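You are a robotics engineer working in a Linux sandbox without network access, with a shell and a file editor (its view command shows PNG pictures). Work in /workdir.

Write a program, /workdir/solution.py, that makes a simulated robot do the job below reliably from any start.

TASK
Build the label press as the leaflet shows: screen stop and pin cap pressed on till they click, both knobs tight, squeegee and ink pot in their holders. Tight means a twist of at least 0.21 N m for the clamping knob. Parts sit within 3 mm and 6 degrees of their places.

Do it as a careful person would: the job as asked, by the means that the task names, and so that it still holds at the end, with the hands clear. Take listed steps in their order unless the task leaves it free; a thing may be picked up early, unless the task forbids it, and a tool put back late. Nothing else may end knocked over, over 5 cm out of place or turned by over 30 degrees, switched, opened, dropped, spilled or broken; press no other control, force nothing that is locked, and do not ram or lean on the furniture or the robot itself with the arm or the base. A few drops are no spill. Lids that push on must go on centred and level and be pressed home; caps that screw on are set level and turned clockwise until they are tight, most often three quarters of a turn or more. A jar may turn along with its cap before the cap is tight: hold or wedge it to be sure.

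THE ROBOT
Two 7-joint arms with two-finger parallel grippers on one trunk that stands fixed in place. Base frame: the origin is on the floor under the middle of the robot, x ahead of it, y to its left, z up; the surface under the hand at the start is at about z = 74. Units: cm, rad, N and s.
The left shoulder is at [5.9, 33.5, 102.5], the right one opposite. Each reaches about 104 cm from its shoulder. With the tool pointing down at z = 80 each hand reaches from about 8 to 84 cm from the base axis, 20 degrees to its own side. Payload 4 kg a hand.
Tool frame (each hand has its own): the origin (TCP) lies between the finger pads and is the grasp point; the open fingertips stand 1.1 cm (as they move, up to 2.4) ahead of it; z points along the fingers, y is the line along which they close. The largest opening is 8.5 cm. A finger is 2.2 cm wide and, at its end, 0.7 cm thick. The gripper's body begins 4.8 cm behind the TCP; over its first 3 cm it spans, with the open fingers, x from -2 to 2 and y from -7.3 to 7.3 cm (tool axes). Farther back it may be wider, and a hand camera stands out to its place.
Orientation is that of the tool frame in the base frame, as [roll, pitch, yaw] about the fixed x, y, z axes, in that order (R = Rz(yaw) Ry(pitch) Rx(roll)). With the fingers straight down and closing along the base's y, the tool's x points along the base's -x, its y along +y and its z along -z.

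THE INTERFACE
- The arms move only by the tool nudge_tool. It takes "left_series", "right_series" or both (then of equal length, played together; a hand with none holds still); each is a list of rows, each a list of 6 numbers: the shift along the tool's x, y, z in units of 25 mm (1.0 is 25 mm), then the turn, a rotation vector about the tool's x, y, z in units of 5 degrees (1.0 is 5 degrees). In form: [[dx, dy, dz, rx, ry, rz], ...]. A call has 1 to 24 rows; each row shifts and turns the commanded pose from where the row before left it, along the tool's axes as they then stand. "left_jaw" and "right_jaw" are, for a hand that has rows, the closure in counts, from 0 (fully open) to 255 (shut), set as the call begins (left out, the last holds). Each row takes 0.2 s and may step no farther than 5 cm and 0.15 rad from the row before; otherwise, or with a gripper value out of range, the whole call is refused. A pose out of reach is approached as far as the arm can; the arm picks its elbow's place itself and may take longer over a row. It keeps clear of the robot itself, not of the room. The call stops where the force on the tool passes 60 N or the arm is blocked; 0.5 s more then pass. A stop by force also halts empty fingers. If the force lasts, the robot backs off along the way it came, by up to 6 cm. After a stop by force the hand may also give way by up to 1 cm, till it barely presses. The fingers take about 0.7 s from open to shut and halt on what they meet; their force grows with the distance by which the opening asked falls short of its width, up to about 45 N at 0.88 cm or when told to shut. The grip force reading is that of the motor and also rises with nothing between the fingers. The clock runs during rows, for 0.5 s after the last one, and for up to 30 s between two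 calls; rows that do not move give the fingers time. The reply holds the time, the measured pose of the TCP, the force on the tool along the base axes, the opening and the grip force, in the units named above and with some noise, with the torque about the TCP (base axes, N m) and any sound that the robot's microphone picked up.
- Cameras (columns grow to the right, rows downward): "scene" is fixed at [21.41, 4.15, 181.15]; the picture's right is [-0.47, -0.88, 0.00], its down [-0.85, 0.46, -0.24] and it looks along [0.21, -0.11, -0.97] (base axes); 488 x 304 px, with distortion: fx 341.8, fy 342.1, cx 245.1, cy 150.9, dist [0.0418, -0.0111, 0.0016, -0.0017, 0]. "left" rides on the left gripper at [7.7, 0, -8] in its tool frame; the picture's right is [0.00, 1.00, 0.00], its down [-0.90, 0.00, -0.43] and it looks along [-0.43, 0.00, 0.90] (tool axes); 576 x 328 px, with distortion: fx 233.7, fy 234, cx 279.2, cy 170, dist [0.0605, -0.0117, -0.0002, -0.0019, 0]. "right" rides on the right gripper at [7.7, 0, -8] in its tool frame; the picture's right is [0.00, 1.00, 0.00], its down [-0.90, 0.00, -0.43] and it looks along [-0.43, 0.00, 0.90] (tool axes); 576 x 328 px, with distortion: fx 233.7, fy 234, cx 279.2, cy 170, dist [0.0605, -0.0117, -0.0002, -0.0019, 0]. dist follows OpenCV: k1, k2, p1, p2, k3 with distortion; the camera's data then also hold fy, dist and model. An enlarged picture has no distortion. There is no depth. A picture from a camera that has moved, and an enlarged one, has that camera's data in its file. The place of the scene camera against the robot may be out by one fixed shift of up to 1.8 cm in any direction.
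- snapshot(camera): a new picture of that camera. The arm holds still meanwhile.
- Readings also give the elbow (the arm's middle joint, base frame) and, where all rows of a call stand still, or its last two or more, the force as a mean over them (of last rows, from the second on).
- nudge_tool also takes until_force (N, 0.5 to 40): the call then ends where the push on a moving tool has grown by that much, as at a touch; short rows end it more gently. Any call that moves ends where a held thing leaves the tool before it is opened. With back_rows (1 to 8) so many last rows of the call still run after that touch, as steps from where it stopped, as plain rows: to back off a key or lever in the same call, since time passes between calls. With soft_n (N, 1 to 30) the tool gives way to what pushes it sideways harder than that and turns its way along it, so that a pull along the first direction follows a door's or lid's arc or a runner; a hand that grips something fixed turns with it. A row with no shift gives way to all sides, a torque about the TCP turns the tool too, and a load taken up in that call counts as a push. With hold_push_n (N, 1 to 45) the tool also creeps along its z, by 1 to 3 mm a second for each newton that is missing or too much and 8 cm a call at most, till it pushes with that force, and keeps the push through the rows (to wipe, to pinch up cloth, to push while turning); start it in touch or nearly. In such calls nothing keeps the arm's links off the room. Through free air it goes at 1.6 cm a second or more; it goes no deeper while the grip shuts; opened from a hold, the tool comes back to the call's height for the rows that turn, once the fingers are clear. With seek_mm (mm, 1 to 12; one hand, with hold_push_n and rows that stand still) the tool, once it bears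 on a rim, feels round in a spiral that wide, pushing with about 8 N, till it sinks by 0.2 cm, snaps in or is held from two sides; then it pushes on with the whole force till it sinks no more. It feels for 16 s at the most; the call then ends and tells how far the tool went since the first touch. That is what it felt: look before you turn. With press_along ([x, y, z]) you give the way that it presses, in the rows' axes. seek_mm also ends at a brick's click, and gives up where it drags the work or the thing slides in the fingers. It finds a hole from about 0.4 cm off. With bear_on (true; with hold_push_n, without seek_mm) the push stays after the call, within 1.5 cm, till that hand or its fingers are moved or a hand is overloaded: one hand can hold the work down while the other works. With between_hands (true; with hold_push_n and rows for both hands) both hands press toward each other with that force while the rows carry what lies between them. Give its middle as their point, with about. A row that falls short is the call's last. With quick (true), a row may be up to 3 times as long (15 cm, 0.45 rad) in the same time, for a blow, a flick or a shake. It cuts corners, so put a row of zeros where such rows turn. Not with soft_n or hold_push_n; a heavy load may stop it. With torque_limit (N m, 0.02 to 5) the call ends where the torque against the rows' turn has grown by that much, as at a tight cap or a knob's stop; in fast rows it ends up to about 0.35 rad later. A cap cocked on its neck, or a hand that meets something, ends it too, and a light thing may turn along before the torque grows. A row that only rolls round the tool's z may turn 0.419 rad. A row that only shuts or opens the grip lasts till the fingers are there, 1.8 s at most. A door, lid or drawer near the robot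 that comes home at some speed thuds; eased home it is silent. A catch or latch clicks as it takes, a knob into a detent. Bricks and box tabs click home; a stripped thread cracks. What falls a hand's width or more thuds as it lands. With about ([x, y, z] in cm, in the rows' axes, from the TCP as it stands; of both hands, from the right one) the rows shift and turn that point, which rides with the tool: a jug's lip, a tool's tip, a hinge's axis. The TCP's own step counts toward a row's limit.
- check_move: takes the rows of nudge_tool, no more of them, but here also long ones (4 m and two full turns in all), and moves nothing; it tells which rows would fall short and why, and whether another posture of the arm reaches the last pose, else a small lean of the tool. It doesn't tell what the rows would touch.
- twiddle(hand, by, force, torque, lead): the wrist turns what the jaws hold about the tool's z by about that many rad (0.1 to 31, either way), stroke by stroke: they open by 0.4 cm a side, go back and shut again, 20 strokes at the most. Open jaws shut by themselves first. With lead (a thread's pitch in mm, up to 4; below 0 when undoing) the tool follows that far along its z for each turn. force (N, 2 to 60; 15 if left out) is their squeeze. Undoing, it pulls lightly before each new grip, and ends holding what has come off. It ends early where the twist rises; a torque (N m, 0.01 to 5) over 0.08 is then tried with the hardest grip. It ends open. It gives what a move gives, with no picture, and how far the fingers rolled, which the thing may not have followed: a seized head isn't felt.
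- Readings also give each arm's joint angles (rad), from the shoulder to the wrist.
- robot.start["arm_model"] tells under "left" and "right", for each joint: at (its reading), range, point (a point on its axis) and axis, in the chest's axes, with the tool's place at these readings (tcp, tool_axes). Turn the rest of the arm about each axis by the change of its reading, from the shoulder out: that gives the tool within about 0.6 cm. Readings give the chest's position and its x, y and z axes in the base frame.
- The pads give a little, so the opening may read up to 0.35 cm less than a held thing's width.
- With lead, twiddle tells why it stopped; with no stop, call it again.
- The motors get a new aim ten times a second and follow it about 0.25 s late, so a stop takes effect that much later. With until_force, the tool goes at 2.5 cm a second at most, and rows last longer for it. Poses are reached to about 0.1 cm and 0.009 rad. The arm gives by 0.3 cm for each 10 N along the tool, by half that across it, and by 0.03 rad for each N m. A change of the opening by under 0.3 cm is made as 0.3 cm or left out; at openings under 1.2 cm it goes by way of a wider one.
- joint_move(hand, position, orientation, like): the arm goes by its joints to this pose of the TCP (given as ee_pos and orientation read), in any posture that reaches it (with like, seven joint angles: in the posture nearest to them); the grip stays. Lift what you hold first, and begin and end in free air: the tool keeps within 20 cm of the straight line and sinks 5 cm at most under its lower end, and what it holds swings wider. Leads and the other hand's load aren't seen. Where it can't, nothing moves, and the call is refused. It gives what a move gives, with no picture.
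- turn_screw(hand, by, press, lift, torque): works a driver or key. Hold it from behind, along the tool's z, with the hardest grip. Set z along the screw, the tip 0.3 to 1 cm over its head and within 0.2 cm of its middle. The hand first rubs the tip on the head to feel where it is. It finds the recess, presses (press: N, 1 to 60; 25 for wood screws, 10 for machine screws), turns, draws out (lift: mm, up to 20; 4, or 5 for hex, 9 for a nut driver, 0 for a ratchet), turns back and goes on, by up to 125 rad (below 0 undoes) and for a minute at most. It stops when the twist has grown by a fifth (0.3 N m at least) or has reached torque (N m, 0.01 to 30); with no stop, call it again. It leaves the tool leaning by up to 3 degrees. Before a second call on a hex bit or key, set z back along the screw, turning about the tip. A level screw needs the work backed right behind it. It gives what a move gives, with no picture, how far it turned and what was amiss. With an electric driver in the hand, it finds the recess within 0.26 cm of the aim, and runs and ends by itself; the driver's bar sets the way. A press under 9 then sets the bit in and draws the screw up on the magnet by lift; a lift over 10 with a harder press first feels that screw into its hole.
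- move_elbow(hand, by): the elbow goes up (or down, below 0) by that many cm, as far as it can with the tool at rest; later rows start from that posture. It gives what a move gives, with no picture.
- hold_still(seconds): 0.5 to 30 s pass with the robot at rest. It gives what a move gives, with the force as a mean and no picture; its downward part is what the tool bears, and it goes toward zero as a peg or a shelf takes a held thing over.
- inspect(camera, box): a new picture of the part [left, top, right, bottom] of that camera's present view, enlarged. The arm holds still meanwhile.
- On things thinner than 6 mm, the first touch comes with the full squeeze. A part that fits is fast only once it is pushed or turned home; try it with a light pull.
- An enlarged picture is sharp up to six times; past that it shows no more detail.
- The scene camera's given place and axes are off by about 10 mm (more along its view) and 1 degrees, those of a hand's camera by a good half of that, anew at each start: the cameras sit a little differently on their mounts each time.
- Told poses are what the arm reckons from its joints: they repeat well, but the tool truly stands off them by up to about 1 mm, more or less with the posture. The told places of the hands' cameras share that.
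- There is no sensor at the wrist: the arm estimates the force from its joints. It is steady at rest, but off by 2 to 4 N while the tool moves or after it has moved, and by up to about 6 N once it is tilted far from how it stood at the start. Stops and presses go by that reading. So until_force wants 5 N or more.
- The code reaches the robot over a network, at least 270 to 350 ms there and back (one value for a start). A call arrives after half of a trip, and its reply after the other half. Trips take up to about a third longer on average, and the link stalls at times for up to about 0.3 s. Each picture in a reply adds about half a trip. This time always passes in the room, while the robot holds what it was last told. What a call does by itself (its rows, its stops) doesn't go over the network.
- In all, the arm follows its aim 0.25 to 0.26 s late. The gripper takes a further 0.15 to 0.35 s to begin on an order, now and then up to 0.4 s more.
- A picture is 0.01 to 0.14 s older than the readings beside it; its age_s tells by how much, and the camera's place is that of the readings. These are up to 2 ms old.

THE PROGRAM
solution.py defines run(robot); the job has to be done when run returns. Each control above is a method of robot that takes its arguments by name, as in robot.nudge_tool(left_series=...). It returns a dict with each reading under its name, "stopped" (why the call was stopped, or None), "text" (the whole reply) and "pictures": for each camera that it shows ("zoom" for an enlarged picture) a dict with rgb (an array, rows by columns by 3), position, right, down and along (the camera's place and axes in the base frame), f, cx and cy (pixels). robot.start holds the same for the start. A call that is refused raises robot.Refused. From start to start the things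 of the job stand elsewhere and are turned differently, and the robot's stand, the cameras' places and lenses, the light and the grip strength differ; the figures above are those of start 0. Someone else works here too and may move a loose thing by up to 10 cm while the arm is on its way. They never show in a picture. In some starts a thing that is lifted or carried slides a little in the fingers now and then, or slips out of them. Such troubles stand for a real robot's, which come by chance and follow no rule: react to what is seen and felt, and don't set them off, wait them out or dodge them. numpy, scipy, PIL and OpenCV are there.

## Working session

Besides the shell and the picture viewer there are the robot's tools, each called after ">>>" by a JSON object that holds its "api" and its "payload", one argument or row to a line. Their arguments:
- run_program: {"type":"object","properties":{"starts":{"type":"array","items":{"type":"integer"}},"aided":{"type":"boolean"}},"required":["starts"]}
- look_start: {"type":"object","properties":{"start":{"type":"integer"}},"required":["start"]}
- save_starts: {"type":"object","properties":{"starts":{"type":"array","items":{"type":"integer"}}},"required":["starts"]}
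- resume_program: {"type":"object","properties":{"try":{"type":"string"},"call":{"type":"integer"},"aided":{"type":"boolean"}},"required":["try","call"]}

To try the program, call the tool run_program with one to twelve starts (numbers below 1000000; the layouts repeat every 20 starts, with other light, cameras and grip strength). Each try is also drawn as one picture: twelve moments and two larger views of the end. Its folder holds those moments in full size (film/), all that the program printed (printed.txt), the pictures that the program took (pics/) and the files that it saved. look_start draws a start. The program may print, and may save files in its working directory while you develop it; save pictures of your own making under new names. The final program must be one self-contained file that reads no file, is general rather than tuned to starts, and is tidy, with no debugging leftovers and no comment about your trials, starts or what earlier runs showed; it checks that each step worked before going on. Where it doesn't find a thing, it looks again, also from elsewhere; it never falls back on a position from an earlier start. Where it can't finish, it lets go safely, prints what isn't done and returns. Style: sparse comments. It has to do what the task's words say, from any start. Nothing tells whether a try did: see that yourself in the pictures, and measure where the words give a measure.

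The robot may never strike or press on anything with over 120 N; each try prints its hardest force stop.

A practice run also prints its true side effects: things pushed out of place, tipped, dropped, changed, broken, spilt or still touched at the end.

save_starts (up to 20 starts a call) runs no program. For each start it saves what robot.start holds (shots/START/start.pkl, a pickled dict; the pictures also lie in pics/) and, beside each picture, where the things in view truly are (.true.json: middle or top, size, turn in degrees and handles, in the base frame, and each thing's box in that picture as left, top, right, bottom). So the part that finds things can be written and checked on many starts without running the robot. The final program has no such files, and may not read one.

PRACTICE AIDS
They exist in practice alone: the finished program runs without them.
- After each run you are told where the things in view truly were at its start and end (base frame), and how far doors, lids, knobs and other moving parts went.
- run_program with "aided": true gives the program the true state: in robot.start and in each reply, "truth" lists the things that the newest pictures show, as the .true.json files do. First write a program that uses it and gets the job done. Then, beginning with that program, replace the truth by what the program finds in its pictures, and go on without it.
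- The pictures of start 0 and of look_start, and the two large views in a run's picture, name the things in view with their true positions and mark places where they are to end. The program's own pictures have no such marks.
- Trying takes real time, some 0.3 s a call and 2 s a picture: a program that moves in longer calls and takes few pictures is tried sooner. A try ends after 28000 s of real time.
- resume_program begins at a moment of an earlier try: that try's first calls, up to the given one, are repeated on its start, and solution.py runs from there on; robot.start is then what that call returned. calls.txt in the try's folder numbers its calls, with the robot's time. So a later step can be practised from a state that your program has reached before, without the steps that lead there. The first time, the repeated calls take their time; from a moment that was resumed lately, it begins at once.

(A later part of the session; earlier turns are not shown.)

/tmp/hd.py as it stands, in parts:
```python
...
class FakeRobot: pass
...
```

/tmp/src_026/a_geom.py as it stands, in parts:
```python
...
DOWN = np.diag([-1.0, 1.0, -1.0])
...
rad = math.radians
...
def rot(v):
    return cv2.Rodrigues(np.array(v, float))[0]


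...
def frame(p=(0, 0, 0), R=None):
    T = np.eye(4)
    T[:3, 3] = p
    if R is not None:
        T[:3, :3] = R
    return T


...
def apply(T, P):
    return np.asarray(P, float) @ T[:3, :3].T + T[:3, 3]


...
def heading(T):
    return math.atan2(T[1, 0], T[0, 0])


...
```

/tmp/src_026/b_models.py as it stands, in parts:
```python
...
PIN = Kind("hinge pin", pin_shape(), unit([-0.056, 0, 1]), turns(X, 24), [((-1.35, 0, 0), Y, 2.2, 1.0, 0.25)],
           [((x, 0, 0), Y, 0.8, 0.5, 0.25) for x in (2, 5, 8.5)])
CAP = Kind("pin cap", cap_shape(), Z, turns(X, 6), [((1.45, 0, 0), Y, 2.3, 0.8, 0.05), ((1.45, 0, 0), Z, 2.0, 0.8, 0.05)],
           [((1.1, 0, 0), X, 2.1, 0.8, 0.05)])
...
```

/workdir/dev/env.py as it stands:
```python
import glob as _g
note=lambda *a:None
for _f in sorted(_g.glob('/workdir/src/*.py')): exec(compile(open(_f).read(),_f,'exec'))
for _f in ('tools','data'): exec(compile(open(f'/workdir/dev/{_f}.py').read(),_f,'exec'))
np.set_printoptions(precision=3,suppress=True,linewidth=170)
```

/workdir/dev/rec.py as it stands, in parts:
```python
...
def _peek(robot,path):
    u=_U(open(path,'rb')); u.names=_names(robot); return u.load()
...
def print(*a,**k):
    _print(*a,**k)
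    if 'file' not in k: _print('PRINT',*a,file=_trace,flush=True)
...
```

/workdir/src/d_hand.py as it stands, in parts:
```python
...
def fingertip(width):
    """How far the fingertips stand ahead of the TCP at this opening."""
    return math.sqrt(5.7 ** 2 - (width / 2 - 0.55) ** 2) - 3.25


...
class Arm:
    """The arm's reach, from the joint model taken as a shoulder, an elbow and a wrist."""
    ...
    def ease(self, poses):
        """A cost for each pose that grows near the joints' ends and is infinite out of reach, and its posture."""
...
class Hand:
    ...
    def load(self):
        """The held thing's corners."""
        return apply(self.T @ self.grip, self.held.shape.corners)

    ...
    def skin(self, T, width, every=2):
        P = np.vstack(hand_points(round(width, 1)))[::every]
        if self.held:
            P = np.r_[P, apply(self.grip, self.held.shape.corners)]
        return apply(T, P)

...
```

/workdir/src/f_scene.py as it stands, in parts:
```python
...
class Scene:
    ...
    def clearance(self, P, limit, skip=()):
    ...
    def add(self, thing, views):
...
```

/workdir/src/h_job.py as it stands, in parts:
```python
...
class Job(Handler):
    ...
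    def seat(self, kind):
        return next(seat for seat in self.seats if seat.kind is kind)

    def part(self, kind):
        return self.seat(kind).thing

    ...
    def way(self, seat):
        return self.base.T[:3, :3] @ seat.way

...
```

```bash
cd /workdir && cat > /tmp/coll2.py <<'EOF'
exec(open('dev/env.py').read())
import pickle, glob, re
data=[]
for f in sorted(glob.glob('runs/02[2-9]*/log.pkl')):
    try: log=pickle.load(open(f,'rb'))
    except Exception as e: continue
    st=dict(log[0][2]); chest=np.array(st['chest position'])
    if 'arm_model' not in st: continue
    model=st['arm_model']
    for name,kw,rep in log[1:]:
        if name=='check_move' and not isinstance(rep,str):
            h='left' if 'left_series' in kw else 'right'; o='right' if h=='left' else 'left'
            T=frame(st[h+'_ee_pos'],Rotation.from_euler('xyz',st[h+'_orientation']).as_matrix())
            t=rep['text']; m=re.search(r'row (\d+): ([^;]*)',t); Ts=[]
            for row in np.array(kw[h+'_series']): T=T@frame(row[:3]*2.5,rot(row[3:]*rad(5))); Ts.append(T)
            if m and 'other arm' in m[2]:
                data.append((h,Ts[int(m[1])-1],'arm',f,np.array(st[o+'_ee_pos']),np.array(st[o+'_elbow'])))
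        if not isinstance(rep,str):
            st.update(rep)
            for h in('left','right'):
                o='right' if h=='left' else 'left'
                if name=='nudge_tool' and h+'_series' in kw:
                    data.append((h,frame(st[h+'_ee_pos'],Rotation.from_euler('xyz',st[h+'_orientation']).as_matrix()),'at',f,np.array(st[o+'_ee_pos']),np.array(st[o+'_elbow'])))
    del log
pickle.dump((data,model,chest),open('/tmp/reach2.pkl','wb'))
import collections; print(collections.Counter(d[2] for d in data))
EOF
OMP_NUM_THREADS=1 python3 /tmp/coll2.py
cat > /tmp/an3.py <<'EOF'
exec(open('dev/env.py').read())
import pickle
data,model,chest=pickle.load(open('/tmp/reach2.pkl','rb'))
arms={h:Arm(model[h],chest) for h in('left','right')}
seen=set()
for h,T,lab,f,op,oe in data:
    s=1 if h=='left' else -1
    if abs(op[1])<55: continue
    w=T[:3,3]-T[:3,2]*arms[h].tool
    key=(f,lab,tuple((w/5).round()))
    if key in seen: continue
    seen.add(key)
    if lab=='arm' or (s*w[1]<-10 and w[0]<30): print(lab,h[0],f[5:17],(T[:3,3]*(1,s,1)).round(),(w*(1,s,1)).round(),(oe*(1,s,1)).round(),arms[h].ease(T)[0].round(1))
EOF
OMP_NUM_THREADS=1 python3 /tmp/an3.py | sort | head -120
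```

```text
Counter({'at': 14160, 'arm': 257})
arm l 024_start132 [  9. -28.  93.] [  8. -14. 121.] [ 11. -39. 144.] [2.]
arm l 024_start132 [  9. -31.  93.] [  9. -22. 123.] [ 11. -39. 144.] [2.8]
arm l 024_start132 [  9. -37.  96.] [  9. -29. 126.] [ 12. -39. 144.] [3.6]
arm l 024_start132 [ 14. -38.  91.] [ 12. -20. 117.] [ 20. -33. 142.] [1.5]
arm l 024_start132 [ 14. -41.  92.] [ 13. -28. 120.] [ 20. -33. 142.] [2.1]
arm l 024_start132 [ 21. -33. 103.] [ 18. -20. 130.] [  3. -62. 132.] [0.]
arm l 024_start132 [ 35. -18.  85.] [ 10. -25. 102.] [  3. -62. 133.] [2.6]
arm l 024_start132 [ 36. -20.  86.] [ 14. -29. 105.] [  3. -62. 133.] [1.9]
arm l 024_start132 [ 38. -22.  86.] [ 18. -34. 106.] [  3. -62. 133.] [1.2]
arm l 024_start133 [ 39. -22.  85.] [ 14. -28. 102.] [  3. -57. 137.] [1.7]
arm l 024_start133 [ 40. -24.  86.] [ 18. -33. 105.] [  3. -57. 137.] [1.]
arm l 024_start134 [ 30. -22.  85.] [  4. -26. 102.] [  3. -59. 136.] [4.2]
arm l 024_start134 [ 31. -24.  85.] [  7. -31. 105.] [  3. -59. 136.] [4.2]
arm l 025_start141 [ 21. -28.  85.] [ 21. -28. 116.] [  3. -62. 133.] [0.]
arm l 025_start141 [ 28. -20.  85.] [  2. -24. 102.] [  3. -55. 138.] [4.2]
arm l 025_start141 [ 29. -22.  86.] [  5. -29. 105.] [  3. -55. 138.] [4.2]
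arm l 025_start141 [ 30. -24.  86.] [  9. -34. 106.] [  3. -55. 138.] [4.2]
arm l 025_start144 [ 34. -20.  85.] [ 10. -26. 102.] [  3. -61. 133.] [3.]
arm l 025_start144 [ 36. -22.  86.] [ 13. -31. 105.] [  3. -61. 133.] [2.4]
arm l 025_start145 [ 15. -29. 100.] [ 14. -16. 128.] [ 12. -39. 144.] [0.3]
arm l 025_start145 [ 17. -34.  97.] [ 14. -16. 122.] [  4. -65. 130.] [0.1]
arm l 025_start145 [ 18. -37.  98.] [ 16. -24. 126.] [  4. -65. 130.] [0.6]
arm l 025_start145 [ 22. -25.  88.] [ -4. -25. 106.] [ 11. -40. 144.] [4.2]
arm l 025_start145 [ 23. -24.  93.] [ -2. -25. 113.] [ 11. -40. 144.] [4.2]
arm l 025_start145 [ 24. -23.  91.] [  2. -26. 112.] [ 11. -40. 144.] [4.2]
arm l 025_start145 [ 24. -27.  84.] [ -3. -24.  99.] [ 12. -39. 144.] [4.3]
arm l 025_start145 [ 25. -21.  88.] [  4. -25. 111.] [ 11. -40. 144.] [4.2]
arm l 025_start145 [ 25. -28.  85.] [ -1. -29. 102.] [ 12. -39. 144.] [4.2]
arm l 025_start145 [ 25. -28.  86.] [  1. -25. 105.] [ 12. -39. 144.] [4.2]
arm l 025_start145 [ 28. -29.  86.] [  8. -26. 110.] [ 12. -39. 144.] [3.4]
arm l 025_start146 [ 12. -34.  87.] [ -1. -14. 107.] [  3. -59. 135.] [4.4]
arm l 025_start146 [ 16. -37.  90.] [ 14. -24. 118.] [  3. -59. 135.] [1.2]
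arm l 025_start146 [ 16. -38.  89.] [ 14. -25. 116.] [ 21. -32. 142.] [1.2]
arm l 025_start146 [ 16. -40.  89.] [ 15. -32. 119.] [ 21. -32. 142.] [1.7]
arm l 025_start146 [ 17. -14.  78.] [ 17. -29. 105.] [  3. -60. 135.] [0.9]
arm l 025_start146 [ 27. -25.  85.] [ -0. -23. 101.] [ 12. -39. 144.] [4.3]
arm l 025_start146 [ 28. -26.  85.] [  2. -28. 102.] [ 12. -39. 144.] [4.2]
arm l 025_start146 [ 29. -28.  86.] [  5. -34. 105.] [ 12. -39. 144.] [4.2]
arm l 025_start147 [ 32. -19.  85.] [  7. -25. 102.] [  3. -64. 131.] [3.6]
arm l 025_start147 [ 34. -21.  86.] [ 11. -30. 105.] [  3. -64. 131.] [3.]
arm l 025_start147 [ 35. -23.  86.] [ 15. -35. 106.] [  3. -64. 131.] [2.4]
arm l 025_start148 [ 26. -23.  85.] [  1. -25. 102.] [ 12. -39. 144.] [4.2]
arm l 025_start148 [ 27. -25.  85.] [  4. -30. 105.] [ 12. -39. 144.] [4.2]
arm l 025_start148 [ 28. -27.  86.] [  7. -36. 106.] [ 12. -39. 144.] [4.3]
arm l 025_start149 [ 20. -22.  80.] [  3. -26. 106.] [  4. -51. 140.] [4.2]
arm l 025_start149 [ 20. -22.  85.] [  3. -26. 110.] [  4. -51. 140.] [4.2]
arm l 025_start149 [ 20. -22.  89.] [  3. -26. 115.] [  4. -51. 140.] [4.2]
arm l 025_start149 [ 28. -22.  85.] [  3. -25. 102.] [  3. -54. 139.] [4.2]
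arm l 025_start149 [ 29. -24.  86.] [  6. -30. 105.] [  3. -54. 139.] [4.2]
arm l 025_start149 [ 30. -25.  86.] [  9. -35. 106.] [  3. -54. 139.] [4.3]
arm l 025_start150 [ 15. -35.  92.] [ 13. -22. 120.] [  3. -61. 134.] [1.3]
arm l 025_start150 [ 15. -38.  93.] [ 14. -30. 123.] [  3. -61. 134.] [1.9]
arm l 025_start150 [ 18. -28.  98.] [ 15. -15. 126.] [  4. -53. 140.] [0.]
arm l 025_start150 [ 28. -26.  84.] [  1. -25.  99.] [ 12. -39. 144.] [4.3]
arm l 025_start150 [ 29. -28.  85.] [  4. -30. 102.] [ 12. -39. 144.] [4.2]
arm l 025_start150 [ 30. -28.  85.] [  6. -27. 105.] [ 12. -39. 144.] [4.2]
arm l 025_start150 [ 30. -30.  85.] [  7. -36. 105.] [ 12. -39. 144.] [4.3]
arm l 025_start152 [ 36. -20.  85.] [ 14. -29. 105.] [  3. -62. 133.] [1.9]
arm l 026_start201 [ 27. -20.  85.] [  2. -23. 102.] [  3. -57. 137.] [4.2]
arm l 026_start201 [ 27. -20.  88.] [  2. -23. 105.] [  3. -57. 137.] [4.2]
arm l 026_start201 [ 29. -22.  85.] [  5. -28. 105.] [  3. -57. 137.] [4.2]
arm l 026_start201 [ 30. -24.  86.] [  8. -34. 106.] [  3. -57. 137.] [4.2]
arm l 026_start204 [ 34. -21.  85.] [ 10. -26. 102.] [  3. -62. 133.] [3.]
arm l 026_start204 [ 36. -22.  86.] [ 13. -31. 105.] [  3. -62. 133.] [2.4]
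arm l 026_start205 [ 17. -39.  89.] [ 15. -26. 116.] [ 20. -32. 142.] [1.2]
arm l 026_start205 [ 24. -27.  84.] [ -3. -24.  99.] [ 28. -29. 138.] [4.3]
arm l 026_start205 [ 27. -27.  85.] [  7. -23. 108.] [ 28. -29. 138.] [3.5]
arm l 026_start205 [ 28. -27.  86.] [  9. -20. 109.] [ 28. -29. 138.] [2.6]
arm l 026_start205 [ 29. -26.  96.] [ 15. -25. 123.] [ 28. -29. 138.] [1.1]
arm l 026_start206 [ 28. -26.  85.] [  2. -28. 102.] [ 12. -39. 144.] [4.2]
arm l 026_start206 [ 29. -26.  86.] [  4. -25. 105.] [ 12. -39. 144.] [4.2]
arm l 026_start206 [ 29. -28.  86.] [  5. -33. 105.] [ 12. -39. 144.] [4.2]
arm l 026_start207 [ 33. -19.  85.] [  8. -25. 102.] [  3. -63. 132.] [3.5]
arm l 026_start207 [ 34. -21.  86.] [ 11. -30. 105.] [  3. -63. 132.] [2.9]
arm l 026_start207 [ 35. -23.  86.] [ 15. -35. 106.] [  3. -63. 132.] [2.3]
arm l 026_start208 [ 26. -23.  85.] [  1. -25. 102.] [ 12. -38. 144.] [4.2]
arm l 026_start208 [ 27. -25.  86.] [  4. -30. 105.] [ 12. -38. 144.] [4.2]
arm l 026_start208 [ 28. -27.  86.] [  7. -36. 106.] [ 12. -38. 144.] [4.3]
arm l 026_start209 [ 29. -24.  85.] [  5. -30. 105.] [  3. -54. 139.] [4.2]
arm l 026_start209 [ 30. -25.  86.] [  9. -35. 106.] [  3. -54. 139.] [4.3]
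arm l 026_start210 [ 29. -28.  85.] [  4. -30. 102.] [ 13. -38. 144.] [4.2]
arm l 026_start210 [ 30. -28.  86.] [  6. -27. 105.] [ 13. -38. 144.] [4.2]
arm l 026_start210 [ 30. -30.  86.] [  7. -36. 105.] [ 13. -38. 144.] [4.3]
arm l 026_start212 [ 33. -21.  91.] [  6. -25. 106.] [ 11. -39. 144.] [4.]
arm l 026_start212 [ 35. -18.  85.] [ 10. -25. 102.] [  3. -62. 133.] [2.5]
arm l 026_start212 [ 35. -21.  89.] [ 10. -26. 107.] [ 11. -39. 144.] [2.9]
arm l 026_start212 [ 36. -20.  86.] [ 14. -29. 105.] [  3. -62. 133.] [1.8]
arm l 026_start212 [ 37. -23.  89.] [ 11. -28. 107.] [ 11. -39. 144.] [2.6]
arm l 026_start212 [ 37. -23.  92.] [ 11. -28. 110.] [ 11. -39. 144.] [2.6]
arm l 026_start212 [ 38. -22.  86.] [ 18. -34. 106.] [  3. -62. 133.] [1.2]
arm l 027_start211 [ 37. -22.  85.] [ 15. -31. 105.] [  3. -61. 134.] [1.9]
arm l 027_start211 [ 38. -24.  86.] [ 18. -36. 106.] [  3. -61. 134.] [1.5]
arm l 027_start213 [ 40. -23.  86.] [ 18. -33. 105.] [  3. -57. 137.] [1.]
arm l 027_start216 [ 25. -22.  91.] [ 25. -22. 122.] [ 33. -29. 134.] [0.1]
arm l 027_start216 [ 26. -24.  88.] [ 26. -24. 119.] [ 33. -29. 134.] [0.]
arm l 027_start216 [ 26. -26.  84.] [ 26. -26. 115.] [ 33. -29. 134.] [0.]
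arm l 027_start217 [ 33. -17.  86.] [ 10. -26. 105.] [  4. -65. 129.] [2.7]
arm l 027_start217 [ 34. -19.  86.] [ 14. -31. 106.] [  4. -65. 129.] [2.]
arm l 027_start225 [ 24. -27.  84.] [ -3. -24.  99.] [ 12. -39. 144.] [4.3]
arm l 027_start225 [ 24. -28.  85.] [ -1. -29. 102.] [ 12. -39. 144.] [4.2]
arm l 027_start225 [ 25. -28.  86.] [  1. -26. 105.] [ 12. -39. 144.] [4.2]
arm l 027_start225 [ 28. -29.  86.] [  8. -26. 110.] [ 12. -39. 144.] [3.5]
arm l 027_start229 [ 29. -24.  86.] [  5. -30. 105.] [  3. -55. 138.] [4.2]
arm l 027_start232 [ 36. -20.  86.] [ 14. -29. 105.] [  3. -63. 132.] [1.9]
arm l 027_start232 [ 38. -22.  86.] [ 18. -34. 106.] [  3. -63. 132.] [1.2]
arm r 025_start142 [ 10. -27. 100.] [  9. -13. 128.] [ 11. -40. 144.] [1.7]
arm r 027_start232 [ 21. -28.  93.] [ 12. -28. 123.] [ 14. -37. 144.] [2.2]
arm r 027_start232 [ 21. -29.  93.] [ 13. -30. 123.] [ 14. -37. 144.] [2.3]
arm r 027_start232 [ 23. -32.  85.] [ 16. -32. 115.] [ 14. -37. 144.] [1.6]
arm r 027_start232 [ 23. -36.  77.] [ 15. -37. 107.] [ 14. -37. 144.] [2.8]
arm r 027_start232 [ 23. -36.  85.] [ 15. -37. 114.] [ 14. -37. 144.] [3.]
arm r 027_start232 [ 25. -32.  88.] [ 17. -32. 118.] [ 14. -37. 144.] [1.1]
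at l 023_start114 [ 25. -40.  77.] [ 23. -33. 107.] [ 14. -37. 144.] [0.]
at l 023_start114 [ 25. -40.  80.] [ 23. -33. 110.] [ 14. -37. 144.] [0.1]
at l 023_start114 [ 25. -40.  84.] [ 23. -33. 114.] [ 14. -37. 144.] [0.2]
at l 024_start122 [ 40. -27.  85.] [ 18. -36. 105.] [ 12. -39. 144.] [1.5]
at l 024_start122 [ 43. -22.  96.] [ 29. -24. 123.] [ 12. -39. 144.] [0.]
at l 024_start132 [ 18. -35.  89.] [ 26. -12. 109.] [ 20. -33. 142.] [0.]
at l 024_start132 [ 20. -31. 102.] [ 16. -13. 127.] [  3. -62. 132.] [0.]
at l 024_start132 [ 21. -30. 103.] [ 18. -17. 131.] [  4. -65. 130.] [0.]
```

```bash
cd /workdir && grep -n "PRINT\|^plan\|out of reach\|REFUSED\|relay\|found clamp\|relook clamp" runs/027_start232/trace.txt | cut -c1-200 | sed -n 8,70p; echo; grep -n "PRINT\|^plan\|out of reach\|REFUSED\|relay\|found pin cap" runs/027_start214/trace.txt | cut -c1-200 | sed -n 6,40p
```

```text
306:plan hinge block False [114 114] [136 96] [0.23 0.05]
341:plan press head False [ 0 42] [27 39] [inf 0.]
384:plan hinge pin False [120 64] [ 8 16] [2.06 0.48]
444:plan pin cap False [ 0 52] [96 32] [ inf 1.41]
513:plan screen False [0 6] [10 14] [inf 0.]
553:plan clamp bar False [0 8] [16 16] [ inf 3.36]
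555:out of reach
556:plan clamp bar False [0 8] [16 16] [ inf 3.66]
558:out of reach
559:plan clamp bar False [0 8] [16 16] [ inf 3.96]
561:out of reach
562:plan clamp bar False [0 8] [16 16] [ inf 4.26]
564:out of reach
565:plan clamp bar False [0 8] [16 16] [ inf 4.79]
567:out of reach
573: # REFUSED joint_move it found no way there; nothing moved
579:PRINT the right arm can't get there
581:plan clamp bar False [0 8] [16 16] [ inf 5.39]
582:relay 5.4 [41. 12. 73.9] [0. 0. 1.]
584:out of reach
585:plan clamp bar False [0 8] [16 16] [ inf 5.69]
586:relay 5.7 [41. 12. 73.9] [0. 0. 1.]
588:out of reach
589:plan clamp bar False [0 8] [16 16] [ inf 5.99]
590:relay 6.0 [41. 12. 73.9] [0. 0. 1.]
592:out of reach
593:plan clamp bar False [0 8] [16 16] [ inf 7.56]
594:relay 7.8 [41. 12. 73.9] [0. 0. 1.]
595:plan clamp bar True [36 72] [16 16] [ inf 9.56]
596:relay 3.85 [41. 12. 73.9] [0. 0. 1.]
602:relook clamp bar [-0.04 -0.15 0. 0. 0. 0. ] 0.69 0.9
618:plan clamp bar False [16 16] [16 16] [0.24 4.61]
621:relook clamp bar [ 0.16 -0.05 0. 0. 0. 0. ] 0.82 0.9
658:plan knob False [ 9 48] [6 6] [inf 0.]
725:plan knob False [48 33] [6 6] [0.08 inf]
809:plan ink pot False [64 64] [64 52] [0.22 0.02]
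845:plan squeegee False [104 50] [48 60] [2.31 inf]
893:PRINT The press is built.
906:PRINT # worst 0.23 screen stop unseen; platen post unseen; platen unseen; knob [-0.    0.17 -0.15] t0 y0
907:PRINT # real 2619 s, waiting 2551 s; robot 1590 s

263:plan hinge block False [124 144] [120 96] [0.23 0.23]
298:plan press head False [ 0 30] [21 39] [inf 0.]
335:plan hinge pin False [120 72] [ 0 40] [ inf 0.47]
395:plan pin cap False [ 0 52] [80 16] [inf 2.4]
408:PRINT the fingers can't get there to push
419:plan pin cap False [ 0 60] [80 16] [inf 2.7]
432:PRINT the fingers can't get there to push
447:found pin cap [ 48.07 -44.07 74.88] 0 [-0. 0. 1.] 1.36
465:found pin cap [ 48.07 -44.01 75. ] 0 [-0. -0.86 0.51] 0.0
467:plan pin cap False [ 0 64] [80 16] [ inf 6.31]
468:relay 1.39 [41.9 8. 74.9] [0. 0. 1.]
476:PRINT the pin cap lies otherwise than was thought
477:plan pin cap False [ 0 64] [80 16] [ inf 6.31]
478:relay 1.52 [41.9 8. 74.9] [0. 0. 1.]
500:plan pin cap False [62 60] [80 16] [0.75 6.13]
517: # REFUSED joint_move it found no way there; nothing moved
518: # REFUSED joint_move it found no way there; nothing moved
520: # REFUSED joint_move it found no way there; nothing moved
521: # REFUSED joint_move it found no way there; nothing moved
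583:plan screen False [0 6] [10 14] [inf 0.]
622:plan clamp bar False [16 16] [0 4] [ inf 0.72]
660:plan knob False [42 42] [0 6] [inf inf]
661:relay 0.37 [42.9 9. 73.9] [0. 0. 1.]
682:plan knob False [48 48] [0 6] [inf 0.]
749:plan knob False [15 48] [6 6] [ inf 0.53]
849:plan ink pot False [64 64] [64 48] [0. 0.21]
887:plan squeegee False [124 50] [48 60] [2.09 inf]
926:PRINT The press is built.
939:PRINT # worst 0.20 screen stop unseen; platen post unseen; platen unseen
940:PRINT # real 2515 s, waiting 2450 s; robot 1629 s
```

```bash
cd /workdir && cat src/b_models.py
```

```text
# ---------------------------------------------------------------- the parts
# Each part's frame has the axes that the base has once the part is fitted: x to the right, y to the back.

ALONG_X = frame(R=np.c_[Y, Z, X])
PLATE = 0.8
HINGE_Y, HINGE_Z = 10.5, 6.6


def base_shape():
    s = Shape(0.3).prism(oblong(22.96, 26.56, 1.2), 0, 0.75, foot=0, side=0, paint="teal")
    sockets = [(oblong(3.82, 3.82, 0.45, (0, -3.2)), oblong(3.08, 3.08, 0, (0, -3.2)), 2.55),
               (oblong(2.46, 6.68, 0.35, (-9.3, -5)), oblong(1.88, 6.12, 0, (-9.3, -5)), 3.75),
               (circle(1.01, 24, (0, -10.7)), circle(0.62, 24, (0, -10.7)), 2.36),
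               (circle(2.28, 32, (8.9, -5)), circle(1.99, 32, (8.9, -5)), 1.94)]
    sockets += [(oblong(2.25, 3.84, 0.35, (x, HINGE_Y)), oblong(1.68, 3.28, 0, (x, HINGE_Y)), 2.55) for x in (-5.35, 5.35)]
    for outer, inner, z in sockets:
        s.prism(outer, 0.75, z - 0.12, foot=0.3, top=0, side=0.5, paint="teal")
        s.rim(outer, z - 0.04, weight=0.5).rim(inner, z - 0.12)
    s.prism(oblong(5.96, 7.38, 0, (0, 8.59)), 0.75, 5.26, foot=0.3, paint="teal")
    s.prism(oblong(5.96, 0.38, 0, (0, 12.09)), 5.26, 6.62, foot=0.3, paint="teal")
    return s.prism(oblong(5.96, 0.28, 0, (0, 5.04)), 5.26, 5.6, foot=0, top=0.5, paint="teal").done()


def stop_shape():
    s = Shape(0.12).prism(circle(0.6, 24), 0.06, 1.6, top=0, foot=-1, side=0.6, paint="steel")
    s.prism(circle(0.95, 24), 1.6, 4.72, side=0.5, paint="steel")
    return s.prism(circle(0.95, 24), 4.72, 5.27, foot=0, top=-1.5, side=4, paint="black").done()


def post_shape():
    s = Shape(0.15).prism(oblong(2.99, 2.99), 0.03, 3.97, top=0, foot=0.5, side=0.6, paint="steel")
    return s.rim(oblong(2.86, 2.86), 3.99).rim(oblong(2.86, 2.86), 0.01, face=-1).done()


def platen_shape():
    s = Shape(0.2).prism(oblong(5.6, 10.0, 0.8), 1.03, 1.98, paint="white")
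    s.prism(oblong(3.8, 3.8, 0.4), 0.02, 1.03, top=0.5, foot=0.5, side=0.5, paint="black")
    return s.prism(oblong(2.2, 2.2), 0, 0.02, top=0, foot=0, side=0, paint="white").done()


def block_shape():
    arch = circle(1.6, 32, (0, 5.8))[:17]
    s = Shape(0.15).prism(np.r_[[[-1.6, 0], [1.6, 0]], arch], -0.8, 0.8, ALONG_X, paint="orange")
    for face in (1, -1):
        s.rim(circle(0.46, 20, (0, 5.8)), face * 0.8, ALONG_X, face)
    return s.done()


def head_shape():
    s = Shape(0.2).prism(oblong(8.94, 5.18, 0, (0, -2.59)), 0, 0.8, foot=0.3, paint="metal")
    s.prism(circle(1.3, 32, (0, 1.3)), -4.47, 4.47, ALONG_X, paint="metal")
    for side in (1, -1):
        s.rim(circle(0.4, 24, (0, 1.3)), side * 4.47, ALONG_X, side)
        s.prism(circle(0.26, 12, (3 * side, -3.5)), 0.8, 3.33, foot=0, top=-2, side=3, paint="metal")
    return s.done()


def pin_shape():
    s = Shape(0.15).prism(circle(0.39, 24), 0, 13.3, ALONG_X, foot=0, top=0, paint="metal")
    s.prism(circle(0.39, 24), 13.3, 13.68, ALONG_X, foot=0, top=-1, side=0.5, paint="metal", taper=circle(0.3, 24))
    return s.prism(circle(1.14, 24), -1.9, 0, ALONG_X, side=2, paint="red").done()


def cap_shape():
    s = Shape(0.12).prism(circle(1.15, 6), 0.04, 2.16, ALONG_X, paint="red")
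    s.rim(circle(0.42, 6), 0.12, ALONG_X, -1)
    return s.rim(circle(1.16, 6), 1.25, ALONG_X, weight=0.0).done()


def screen_shape():
    s = Shape(0.3).prism(oblong(11.96, 16.54, 1.62, (0, -1.7)), 0, 1.4, foot=0.3, solid=False)
    s.rim(oblong(8.8, 13.4, 0, (0, -1.7)), 1.4)
    for w, d, at in ((1.56, 13.4, (5.2, -1.7)), (1.56, 13.4, (-5.2, -1.7)), (10.8, 1.56, (0, 5.8)), (10.8, 1.56, (0, -9.2))):
        s.prism(oblong(w, d, 0, at), 0, 1.38, top=0, foot=0, side=0, paint="metal")
    s.prism(oblong(8.8, 13.4, 0, (0, -1.7)), 0.02, 0.08, top=0, foot=0, side=0, paint="pink")
    s.prism(oblong(9, 3.43, 0, (0, 8.285)), 0, 0.4, foot=0, side=0, paint="metal")
    for x in (3, -3):
        s.rim(circle(0.375, 20, (x, 8.6)), 0.4, weight=2)
    return s.done()


def bar_shape():
    s = Shape(0.15).prism(oblong(9, 2.2), 0, 1.1, foot=0.7, paint="blue")
    for x in (3, -3):
        s.rim(circle(0.37, 20, (x, 0)), 1.1).rim(circle(0.37, 20, (x, 0)), 0, face=-1)
    return s.done()


def knob_shape():
    lobes = circle(1, 40) * (1.39 + 0.108 * np.cos(np.arange(40) * math.pi / 4))[:, None]
    s = Shape(0.15).prism(lobes, 1.07, 2.15, top=-1, paint="black")
    s.prism(lobes, 2.15, 2.3, taper=0.87 * lobes, foot=0, top=0.5, side=0, paint="black")
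    s.prism(0.6 * lobes, 0.72, 1.07, taper=lobes, foot=0, top=0, side=0, paint="black")
    return s.prism(circle(0.68, 20), 0, 0.72, top=0, paint="brass").done()


def pot_shape():
    s = Shape(0.2).prism(circle(1.9), 0, 2.67, top=0, foot=0.5, paint="steel")
    return s.prism(circle(1.99), 2.67, 3.96, foot=0.2, paint="steel").done()


def squeegee_shape():
    s = Shape(0.15).prism(oblong(5.98, 4.6, 0.3, (0, 4.1)), -0.75, 0.75, ALONG_X, top=-0.5, foot=-0.5, side=-0.5, paint="wood")
    s.prism(oblong(5.4, 4.0, 0, (0, 4.1)), -0.9, 0.9, ALONG_X, top=0, foot=0, side=0, paint="wood")
    return s.prism(oblong(0.6, 6.0), 0, 1.8, paint="green").done()


def stand_shape():
    s = Shape(0.15).prism(oblong(3.2, 5.6, 0.8), 0, 0.4, foot=0.3, paint="white")
    s.prism(circle(1.04, 24), 0.4, 1.9, top=0, foot=0.3, paint="white")
    return s.rim(circle(1.04, 24), 2.02).rim(circle(0.64, 24), 1.9).done()


def cradle_shape():
    s = Shape(0.2).prism(oblong(11.0, 3.4, 0.8), 0, 0.4, foot=0.3, paint="white")
    for x in (-3.6, 3.6):
        s.prism(oblong(0.8, 1.6, 0, (x, 0)), 0.4, 2.7, top=0, foot=0, side=0.3, paint="white")
    return s.done()


def leaflet_shape():
    board = frame(R=rot(-X * rad(28)))
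    s = Shape(0.8).prism(oblong(42, 0.3, 0, (0, 0.15)), 0, 29.7, board)
    return s.prism(np.array([[0, 0], [19.3, 0], [11, 20]]), -21.4, 21.4, ALONG_X, top=0, foot=0, side=0).done()


def turns(axis, n):
    return [spin(axis * 2 * math.pi * k / n) for k in range(n)]


def either_way_up(alike, height):
    return alike + [frame((0, 0, height), rot(X * math.pi)) @ T for T in alike]


class Kind:
    """A sort of thing: its shape, the side that is up as it comes, the turns that leave it alike, where to grip it."""

    def __init__(self, name, shape, up=Z, alike=(np.eye(4),), pinches=(), spares=(), count=1):
        self.name, self.shape, self.alike, self.count = name, shape, np.array(alike), count
        self.pinches, self.spares = pinches, spares
        self.rests = [self.rest(up)]

    def rest(self, up):
        """The pose when it lies on the level z = 0 with its middle over the origin."""
        R = upright(np.array(up, float))
        return frame([*-(R @ self.shape.mid)[:2], -(self.shape.corners @ R[2]).min()], R)

    def period(self, rest):
        up = rest[2, :3]
        return 2 * math.pi / sum(norm(S[:3, :3] @ up - up) < 0.02 for S in self.alike)

    def all_rests(self):
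        """Every way that it can lie, the usual one first."""
        hulls = [ConvexHull(P) for _, P, _ in self.shape.solids]
        centre = np.average([h.points.mean(0) for h in hulls], 0, [h.volume for h in hulls])
        planes, ups = hull_planes(self.shape.corners), [self.rests[0][2, :3]]
        depth = -(planes[:, :3] @ centre + planes[:, 3])
        for k in depth.argsort():
            n = planes[k, :3]
            stable = (planes[:, :3] @ (centre + n * depth[k]) + planes[:, 3]).max() < 1e-3
            if stable and (self.alike[:, :3, :3] @ -n @ np.array(ups).T).max() < math.cos(rad(20)):
                ups.append(-n)
        return [self.rest(up) for up in ups]


# A pinch: its middle, the line along which the fingers close, its width, the most and least that the tips pass the middle.
# The second list holds spare pinches, which only serve to get a thing out of an awkward place.
BASE = Kind("base", base_shape())
STOP = Kind("screen stop", stop_shape(), X, turns(Z, 24), [((0, 0, 4.0), X, 1.9, 0.75, 0.0)],
            [((0, 0, 2.5), X, 1.9, 0.75, 0.0), ((0, 0, 2.66), Z, 5.2, 0.7, 0.2)])
POST = Kind("platen post", post_shape(), Z, either_way_up(turns(Z, 4), 4.0), [((0, 0, 3.0), X, 3.0, 0.85, 0.1)],
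            [((0, 0, 2.0), Z, 4.0, 0.5, -0.5)])
PLATEN = Kind("platen", platen_shape(), Z, turns(Z, 2), [((0, 0, 1.5), X, 5.6, 0.85, 0.1)],
              [((0, 3.0, 1.5), X, 5.6, 0.35, -0.15), ((0, 3.5, 1.5), Z, 1.0, 0.0, -1.0), ((0, 0, 0.5), Y, 3.8, 0.3, 0.3)])
BLOCK = Kind("hinge block", block_shape(), Z, turns(Z, 2), [((0, 0, 5.6), X, 1.6, 0.7, 0.2), ((0, 0, 4.8), Y, 3.2, 0.75, -0.25)],
             [((0, 0, z), axis, width, 0.5, 0.0) for z in (1.2, 3.2) for axis, width in ((X, 1.6), (Y, 3.2))], 2)
HEAD = Kind("press head", head_shape(), Z, [np.eye(4)], [((0, -3.5, 2.4), X, 6.5, 1.2, 0.7)],
            [((x, 0, 1.3), Z, 2.6, 0.8, 0.3) for x in (-3, 0, 3)] + [((0, -1.94, 0.9), Y, 6.5, 0.7, 0.45), ((0, -4, 0.4), Z, 0.8, 0.5, 0.0)])
PIN = Kind("hinge pin", pin_shape(), unit([-0.056, 0, 1]), turns(X, 24), [((-1.35, 0, 0), Y, 2.2, 1.0, 0.25)],
           [((x, 0, 0), Y, 0.8, 0.5, 0.25) for x in (2, 5, 8.5)])
CAP = Kind("pin cap", cap_shape(), Z, turns(X, 6), [((1.45, 0, 0), Y, 2.3, 0.8, 0.05), ((1.45, 0, 0), Z, 2.0, 0.8, 0.05)],
           [((1.1, 0, 0), X, 2.1, 0.8, 0.05)])
SCREEN = Kind("screen", screen_shape(), Z, [np.eye(4)],
              [((0, 5.8, 0.9), Y, 1.6, 0.3, 0.3)] + [((x, -0.5, 0.9), X, 1.6, 0.6, 0.6) for x in (-5.2, 5.2)],
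              [((0, -9.2, 0.9), Y, 1.6, 0.6, 0.6)] + [((x, y, 0.9), X, 1.6, 0.6, 0.6) for x in (-5.2, 5.2) for y in (-5, 3)])
BAR = Kind("clamp bar", bar_shape(), Z, either_way_up(turns(Z, 2), 1.1),
           [((0, 0, 0.55), Y, 2.2, 0.3, 0.05), ((0, 0, 0.55), Z, 1.1, 0.8, 0.05)],
           [((3, 0, 0.55), Y, 2.2, 0.3, 0.05), ((3, 0, 0.55), Z, 1.1, 0.8, 0.05)])
KNOB = Kind("knob", knob_shape(), Z, turns(Z, 5), [((0, 0, 1.65), X, 3.0, 0.5, 0.0)], [((0, 0, 1.15), Z, 2.3, 0.6, 0.1)], 2)
POT = Kind("ink pot", pot_shape(), Z, turns(Z, 24), [((0, 0, 3.0), X, 4.0, 1.2, 0.45)],
           [((0, 0, 1.8), X, 3.8, 0.75, 0.25), ((0, 0, 2.0), Z, 4.0, 0.5, -0.25)])
SQUEEGEE = Kind("squeegee", squeegee_shape(), X, turns(Z, 2), [((0, 0, 5.0), Y, 6.0, 0.7, -0.55)],
                [((0, 0, 3.0), Y, 6.0, 0.6, 0.1), ((0, 0, 3.2), Z, 6.4, 0.6, 0.1), ((0, 0, 4.2), X, 1.7, 0.0, -1.0)])
STAND = Kind("stand", stand_shape(), Z, turns(Z, 2))
CRADLE = Kind("cradle", cradle_shape(), Z, turns(Z, 2))
LEAFLET = Kind("leaflet", leaflet_shape())
END_FOR_END = frame([2.2, 0, 0], rot(Z * math.pi))
PIN_IN_CRADLE = frame([-5.15, 0, 2.4])
FULL_CRADLE = Kind("pin in its cradle", Shape().add(CRADLE.shape, np.eye(4)).add(PIN.shape, PIN_IN_CRADLE).done())
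PARTS = STOP, POST, PLATEN, BLOCK, HEAD, PIN, CAP, SCREEN, BAR, KNOB, POT, SQUEEGEE


class Thing:
    def __init__(self, kind, T):
        self.kind, self.name, self.shape, self.T = kind, kind.name, kind.shape, T
        self.fitted, self.cradled, self.doubtful, self.quality = False, False, False, 0.0

    @property
    def mid(self):
        return apply(self.T, self.shape.mid)

    @property
    def corners(self):
        return apply(self.T, self.shape.corners)
```

```bash
cd /workdir && ls runs/027_start214/ | tr '\n' ' '; sed -n 393,420p runs/027_start214/trace.txt | cut -c1-200; cat > /tmp/q.py <<'EOF'
exec(open('/tmp/hd.py').read())
for run in ('027_start214','027_start232','027_start229','027_start225'):
    fs=sorted(glob.glob(f'runs/{run}/state_*.pkl'),key=lambda f:int(f.split('_')[-1][:-4]))
    for f in fs:
        job=_peek(FakeRobot(),f)
        if job.seat(PIN).done and not job.seat(CAP).done: break
    self=job; seat=job.seat(CAP); way=-job.way(seat); point=apply(self.part(PIN).T, (-1.9, 0, 0))
    tips = np.array([(x, y, fingertip(0)) for x in (-1.1, 1.1) for y in (-0.7, 0.7)])
    poses, costs = [], []
    for yaw, lean, roll in itertools.product(np.radians(range(0, 360, 30)), np.radians([0, 20, 40, 60]), np.radians(range(0, 360, 90))):
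        R = rot(Z * (heading(self.base.T) + yaw)) @ rot(-Y * lean) @ DOWN @ rot(Z * roll)
        reach = tips @ R.T @ way
        if R[:, 2] @ way > -0.01 and abs(R[:, 1] @ way) < 0.6:
            poses.append(frame(point - way * 2 - R @ tips[reach > reach.max() - 0.05].mean(0), R))
            costs.append(2 * abs(R[:, 1] @ way) + abs(lean - (0.35 if abs(way[2]) < 0.5 else 0)))
    print(run,point.round(),way.round(1),len(poses))
    for hand in job.hands:
        c=hand.arm.ease(poses)[0]+costs
        ok=np.array([self.clearance(hand.skin(P,0),0.3)>=0.3 for P in poses])
        print('  ',hand.name,np.isfinite(c).sum(),(np.isfinite(c)&ok).sum(),np.sort(c[ok])[:6].round(1))
EOF
OMP_NUM_THREADS=1 python3 /tmp/q.py
```

```text
calls.txt film film.png log.pkl marks.pkl pics printed.txt solution.py state_0.pkl state_139.pkl state_177.pkl state_205.pkl state_233.pkl state_264.pkl state_292.pkl state_321.pkl state_373.pkl state_388.pkl state_413.pkl state_550.pkl state_555.pkl state_584.pkl state_612.pkl state_691.pkl state_777.pkl state_808.pkl trace.txt centre pin [-0.01 0.02]
CHECKPOINT 373
plan pin cap False [ 0 52] [80 16] [inf 2.4]
 # 377 598.2 nudge r10 [44.02, -41.8, 83.65] F[-0.8, -0.9, 1.0] w8.48 {'right_jaw': 0} 
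 # 379 insp right [195, 95, 359, 188]
relook pin cap [-0.03 -0.2 0. 0. -0. -0.01] 0.51 0.6
mouth 0.04 0.41 -0.52
 # 380 600.7 nudge r3 [43.97, -41.91, 79.86] F[-0.2, -1.4, 0.2] w4.67 {'right_jaw': 114} 
 # 381 602.8 nudge r1 [43.93, -41.92, 76.64] F[0.6, 0.2, 1.8] w4.67 {'until_force': 9} 
 # 382 604.4 nudge r1 [43.92, -41.92, 76.64] F[0.5, -0.2, 1.9] w2.28 {'right_jaw': 255} 
 # 383 605.7 nudge r2 [43.89, -41.9, 78.61] F[-0.1, -1.1, 0.3] w2.28 
 # 384 607.1 nudge r2 [43.87, -41.89, 83.65] F[0.4, -1.4, 0.8] w2.28 
 # 385 insp right [192, 172, 362, 268]
regard pin cap (([-0.03, 0.01, -0.04, 0. , 0.01, 0. ]), 0.67, 0.75) (([-0.22, 0.01, 0.21, 0. , 0.02, 0. ]), 0.61, 0.67)
 # 387 611.7 nudge r10 [28.94, -31.48, 82.19] F[0.0, -0.7, -0.1] w2.28 
PRINT the fingers can't get there to push
CHECKPOINT 388
 # 389 614.5 nudge r4 [28.88, -31.5, 86.21] F[-0.7, 0.4, -0.9] w2.28 {'until_force': 15} 
 # 391 617.3 nudge r7 [48.04, -43.91, 79.58] F[1.5, -0.9, 2.1] w2.28 
 # 393 insp right [192, 172, 362, 269]
regard pin cap (([ 0.02, 0. , -0.02, -0. , 0.01, 0. ]), 0.71, 0.88) (([ 0.04, 0. , -0.05, -0. , 0.01, -0. ]), 0.72, 0.88)
 # 394 619.6 nudge r2 [48.07, -43.97, 77.53] F[-0.1, -1.3, 1.1] w2.28 
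 # 395 621.4 nudge r5 [48.04, -43.96, 76.68] F[-1.0, 0.3, 5.7] w2.28 {'until_force': 6} 
 # 396 623.4 nudge r1 [48.03, -43.95, 76.68] F[0.4, 0.1, 1.1] w3.4 {'right_jaw': 152} 
 # 397 624.8 nudge r3 [48.13, -44.01, 78.47] F[0.2, -1.0, -1.5] w3.4 
 # 398 626.1 nudge r2 [48.09, -43.97, 83.47] F[0.4, -0.7, -0.2] w3.4 
plan pin cap False [ 0 60] [80 16] [inf 2.7]
 # 402 629.4 nudge r3 [48.01, -43.96, 83.6] F[0.1, -0.7, 2.3] w8.48 {'right_jaw': 0} 
027_start214 [ 47. -32.  80.] [-1.  0. -0.] 72
   left 6 6 [0.3 0.4 0.4 0.6 0.8 0.8]
   right 60 60 [0.  0.  0.  0.  0.  0.3]
027_start232 [ 50. -26.  81.] [-1.  -0.1 -0. ] 72
   left 12 12 [0.  0.  0.3 0.6 1.  1. ]
   right 60 59 [0.  0.  0.  0.  0.  0.3]
027_start229 [ 48. -13.  81.] [ 0. -1. -0.] 72
   left 66 66 [0.  0.  0.  0.1 0.1 0.1]
   right 64 64 [0.  0.  0.  0.  0.  0.2]
027_start225 [ 45. -21.  81.] [-0. -1. -0.] 72
   left 64 63 [0.  0.  0.  0.1 0.3 0.3]
   right 62 62 [0.  0.  0.  0.  0.1 0.3]
```

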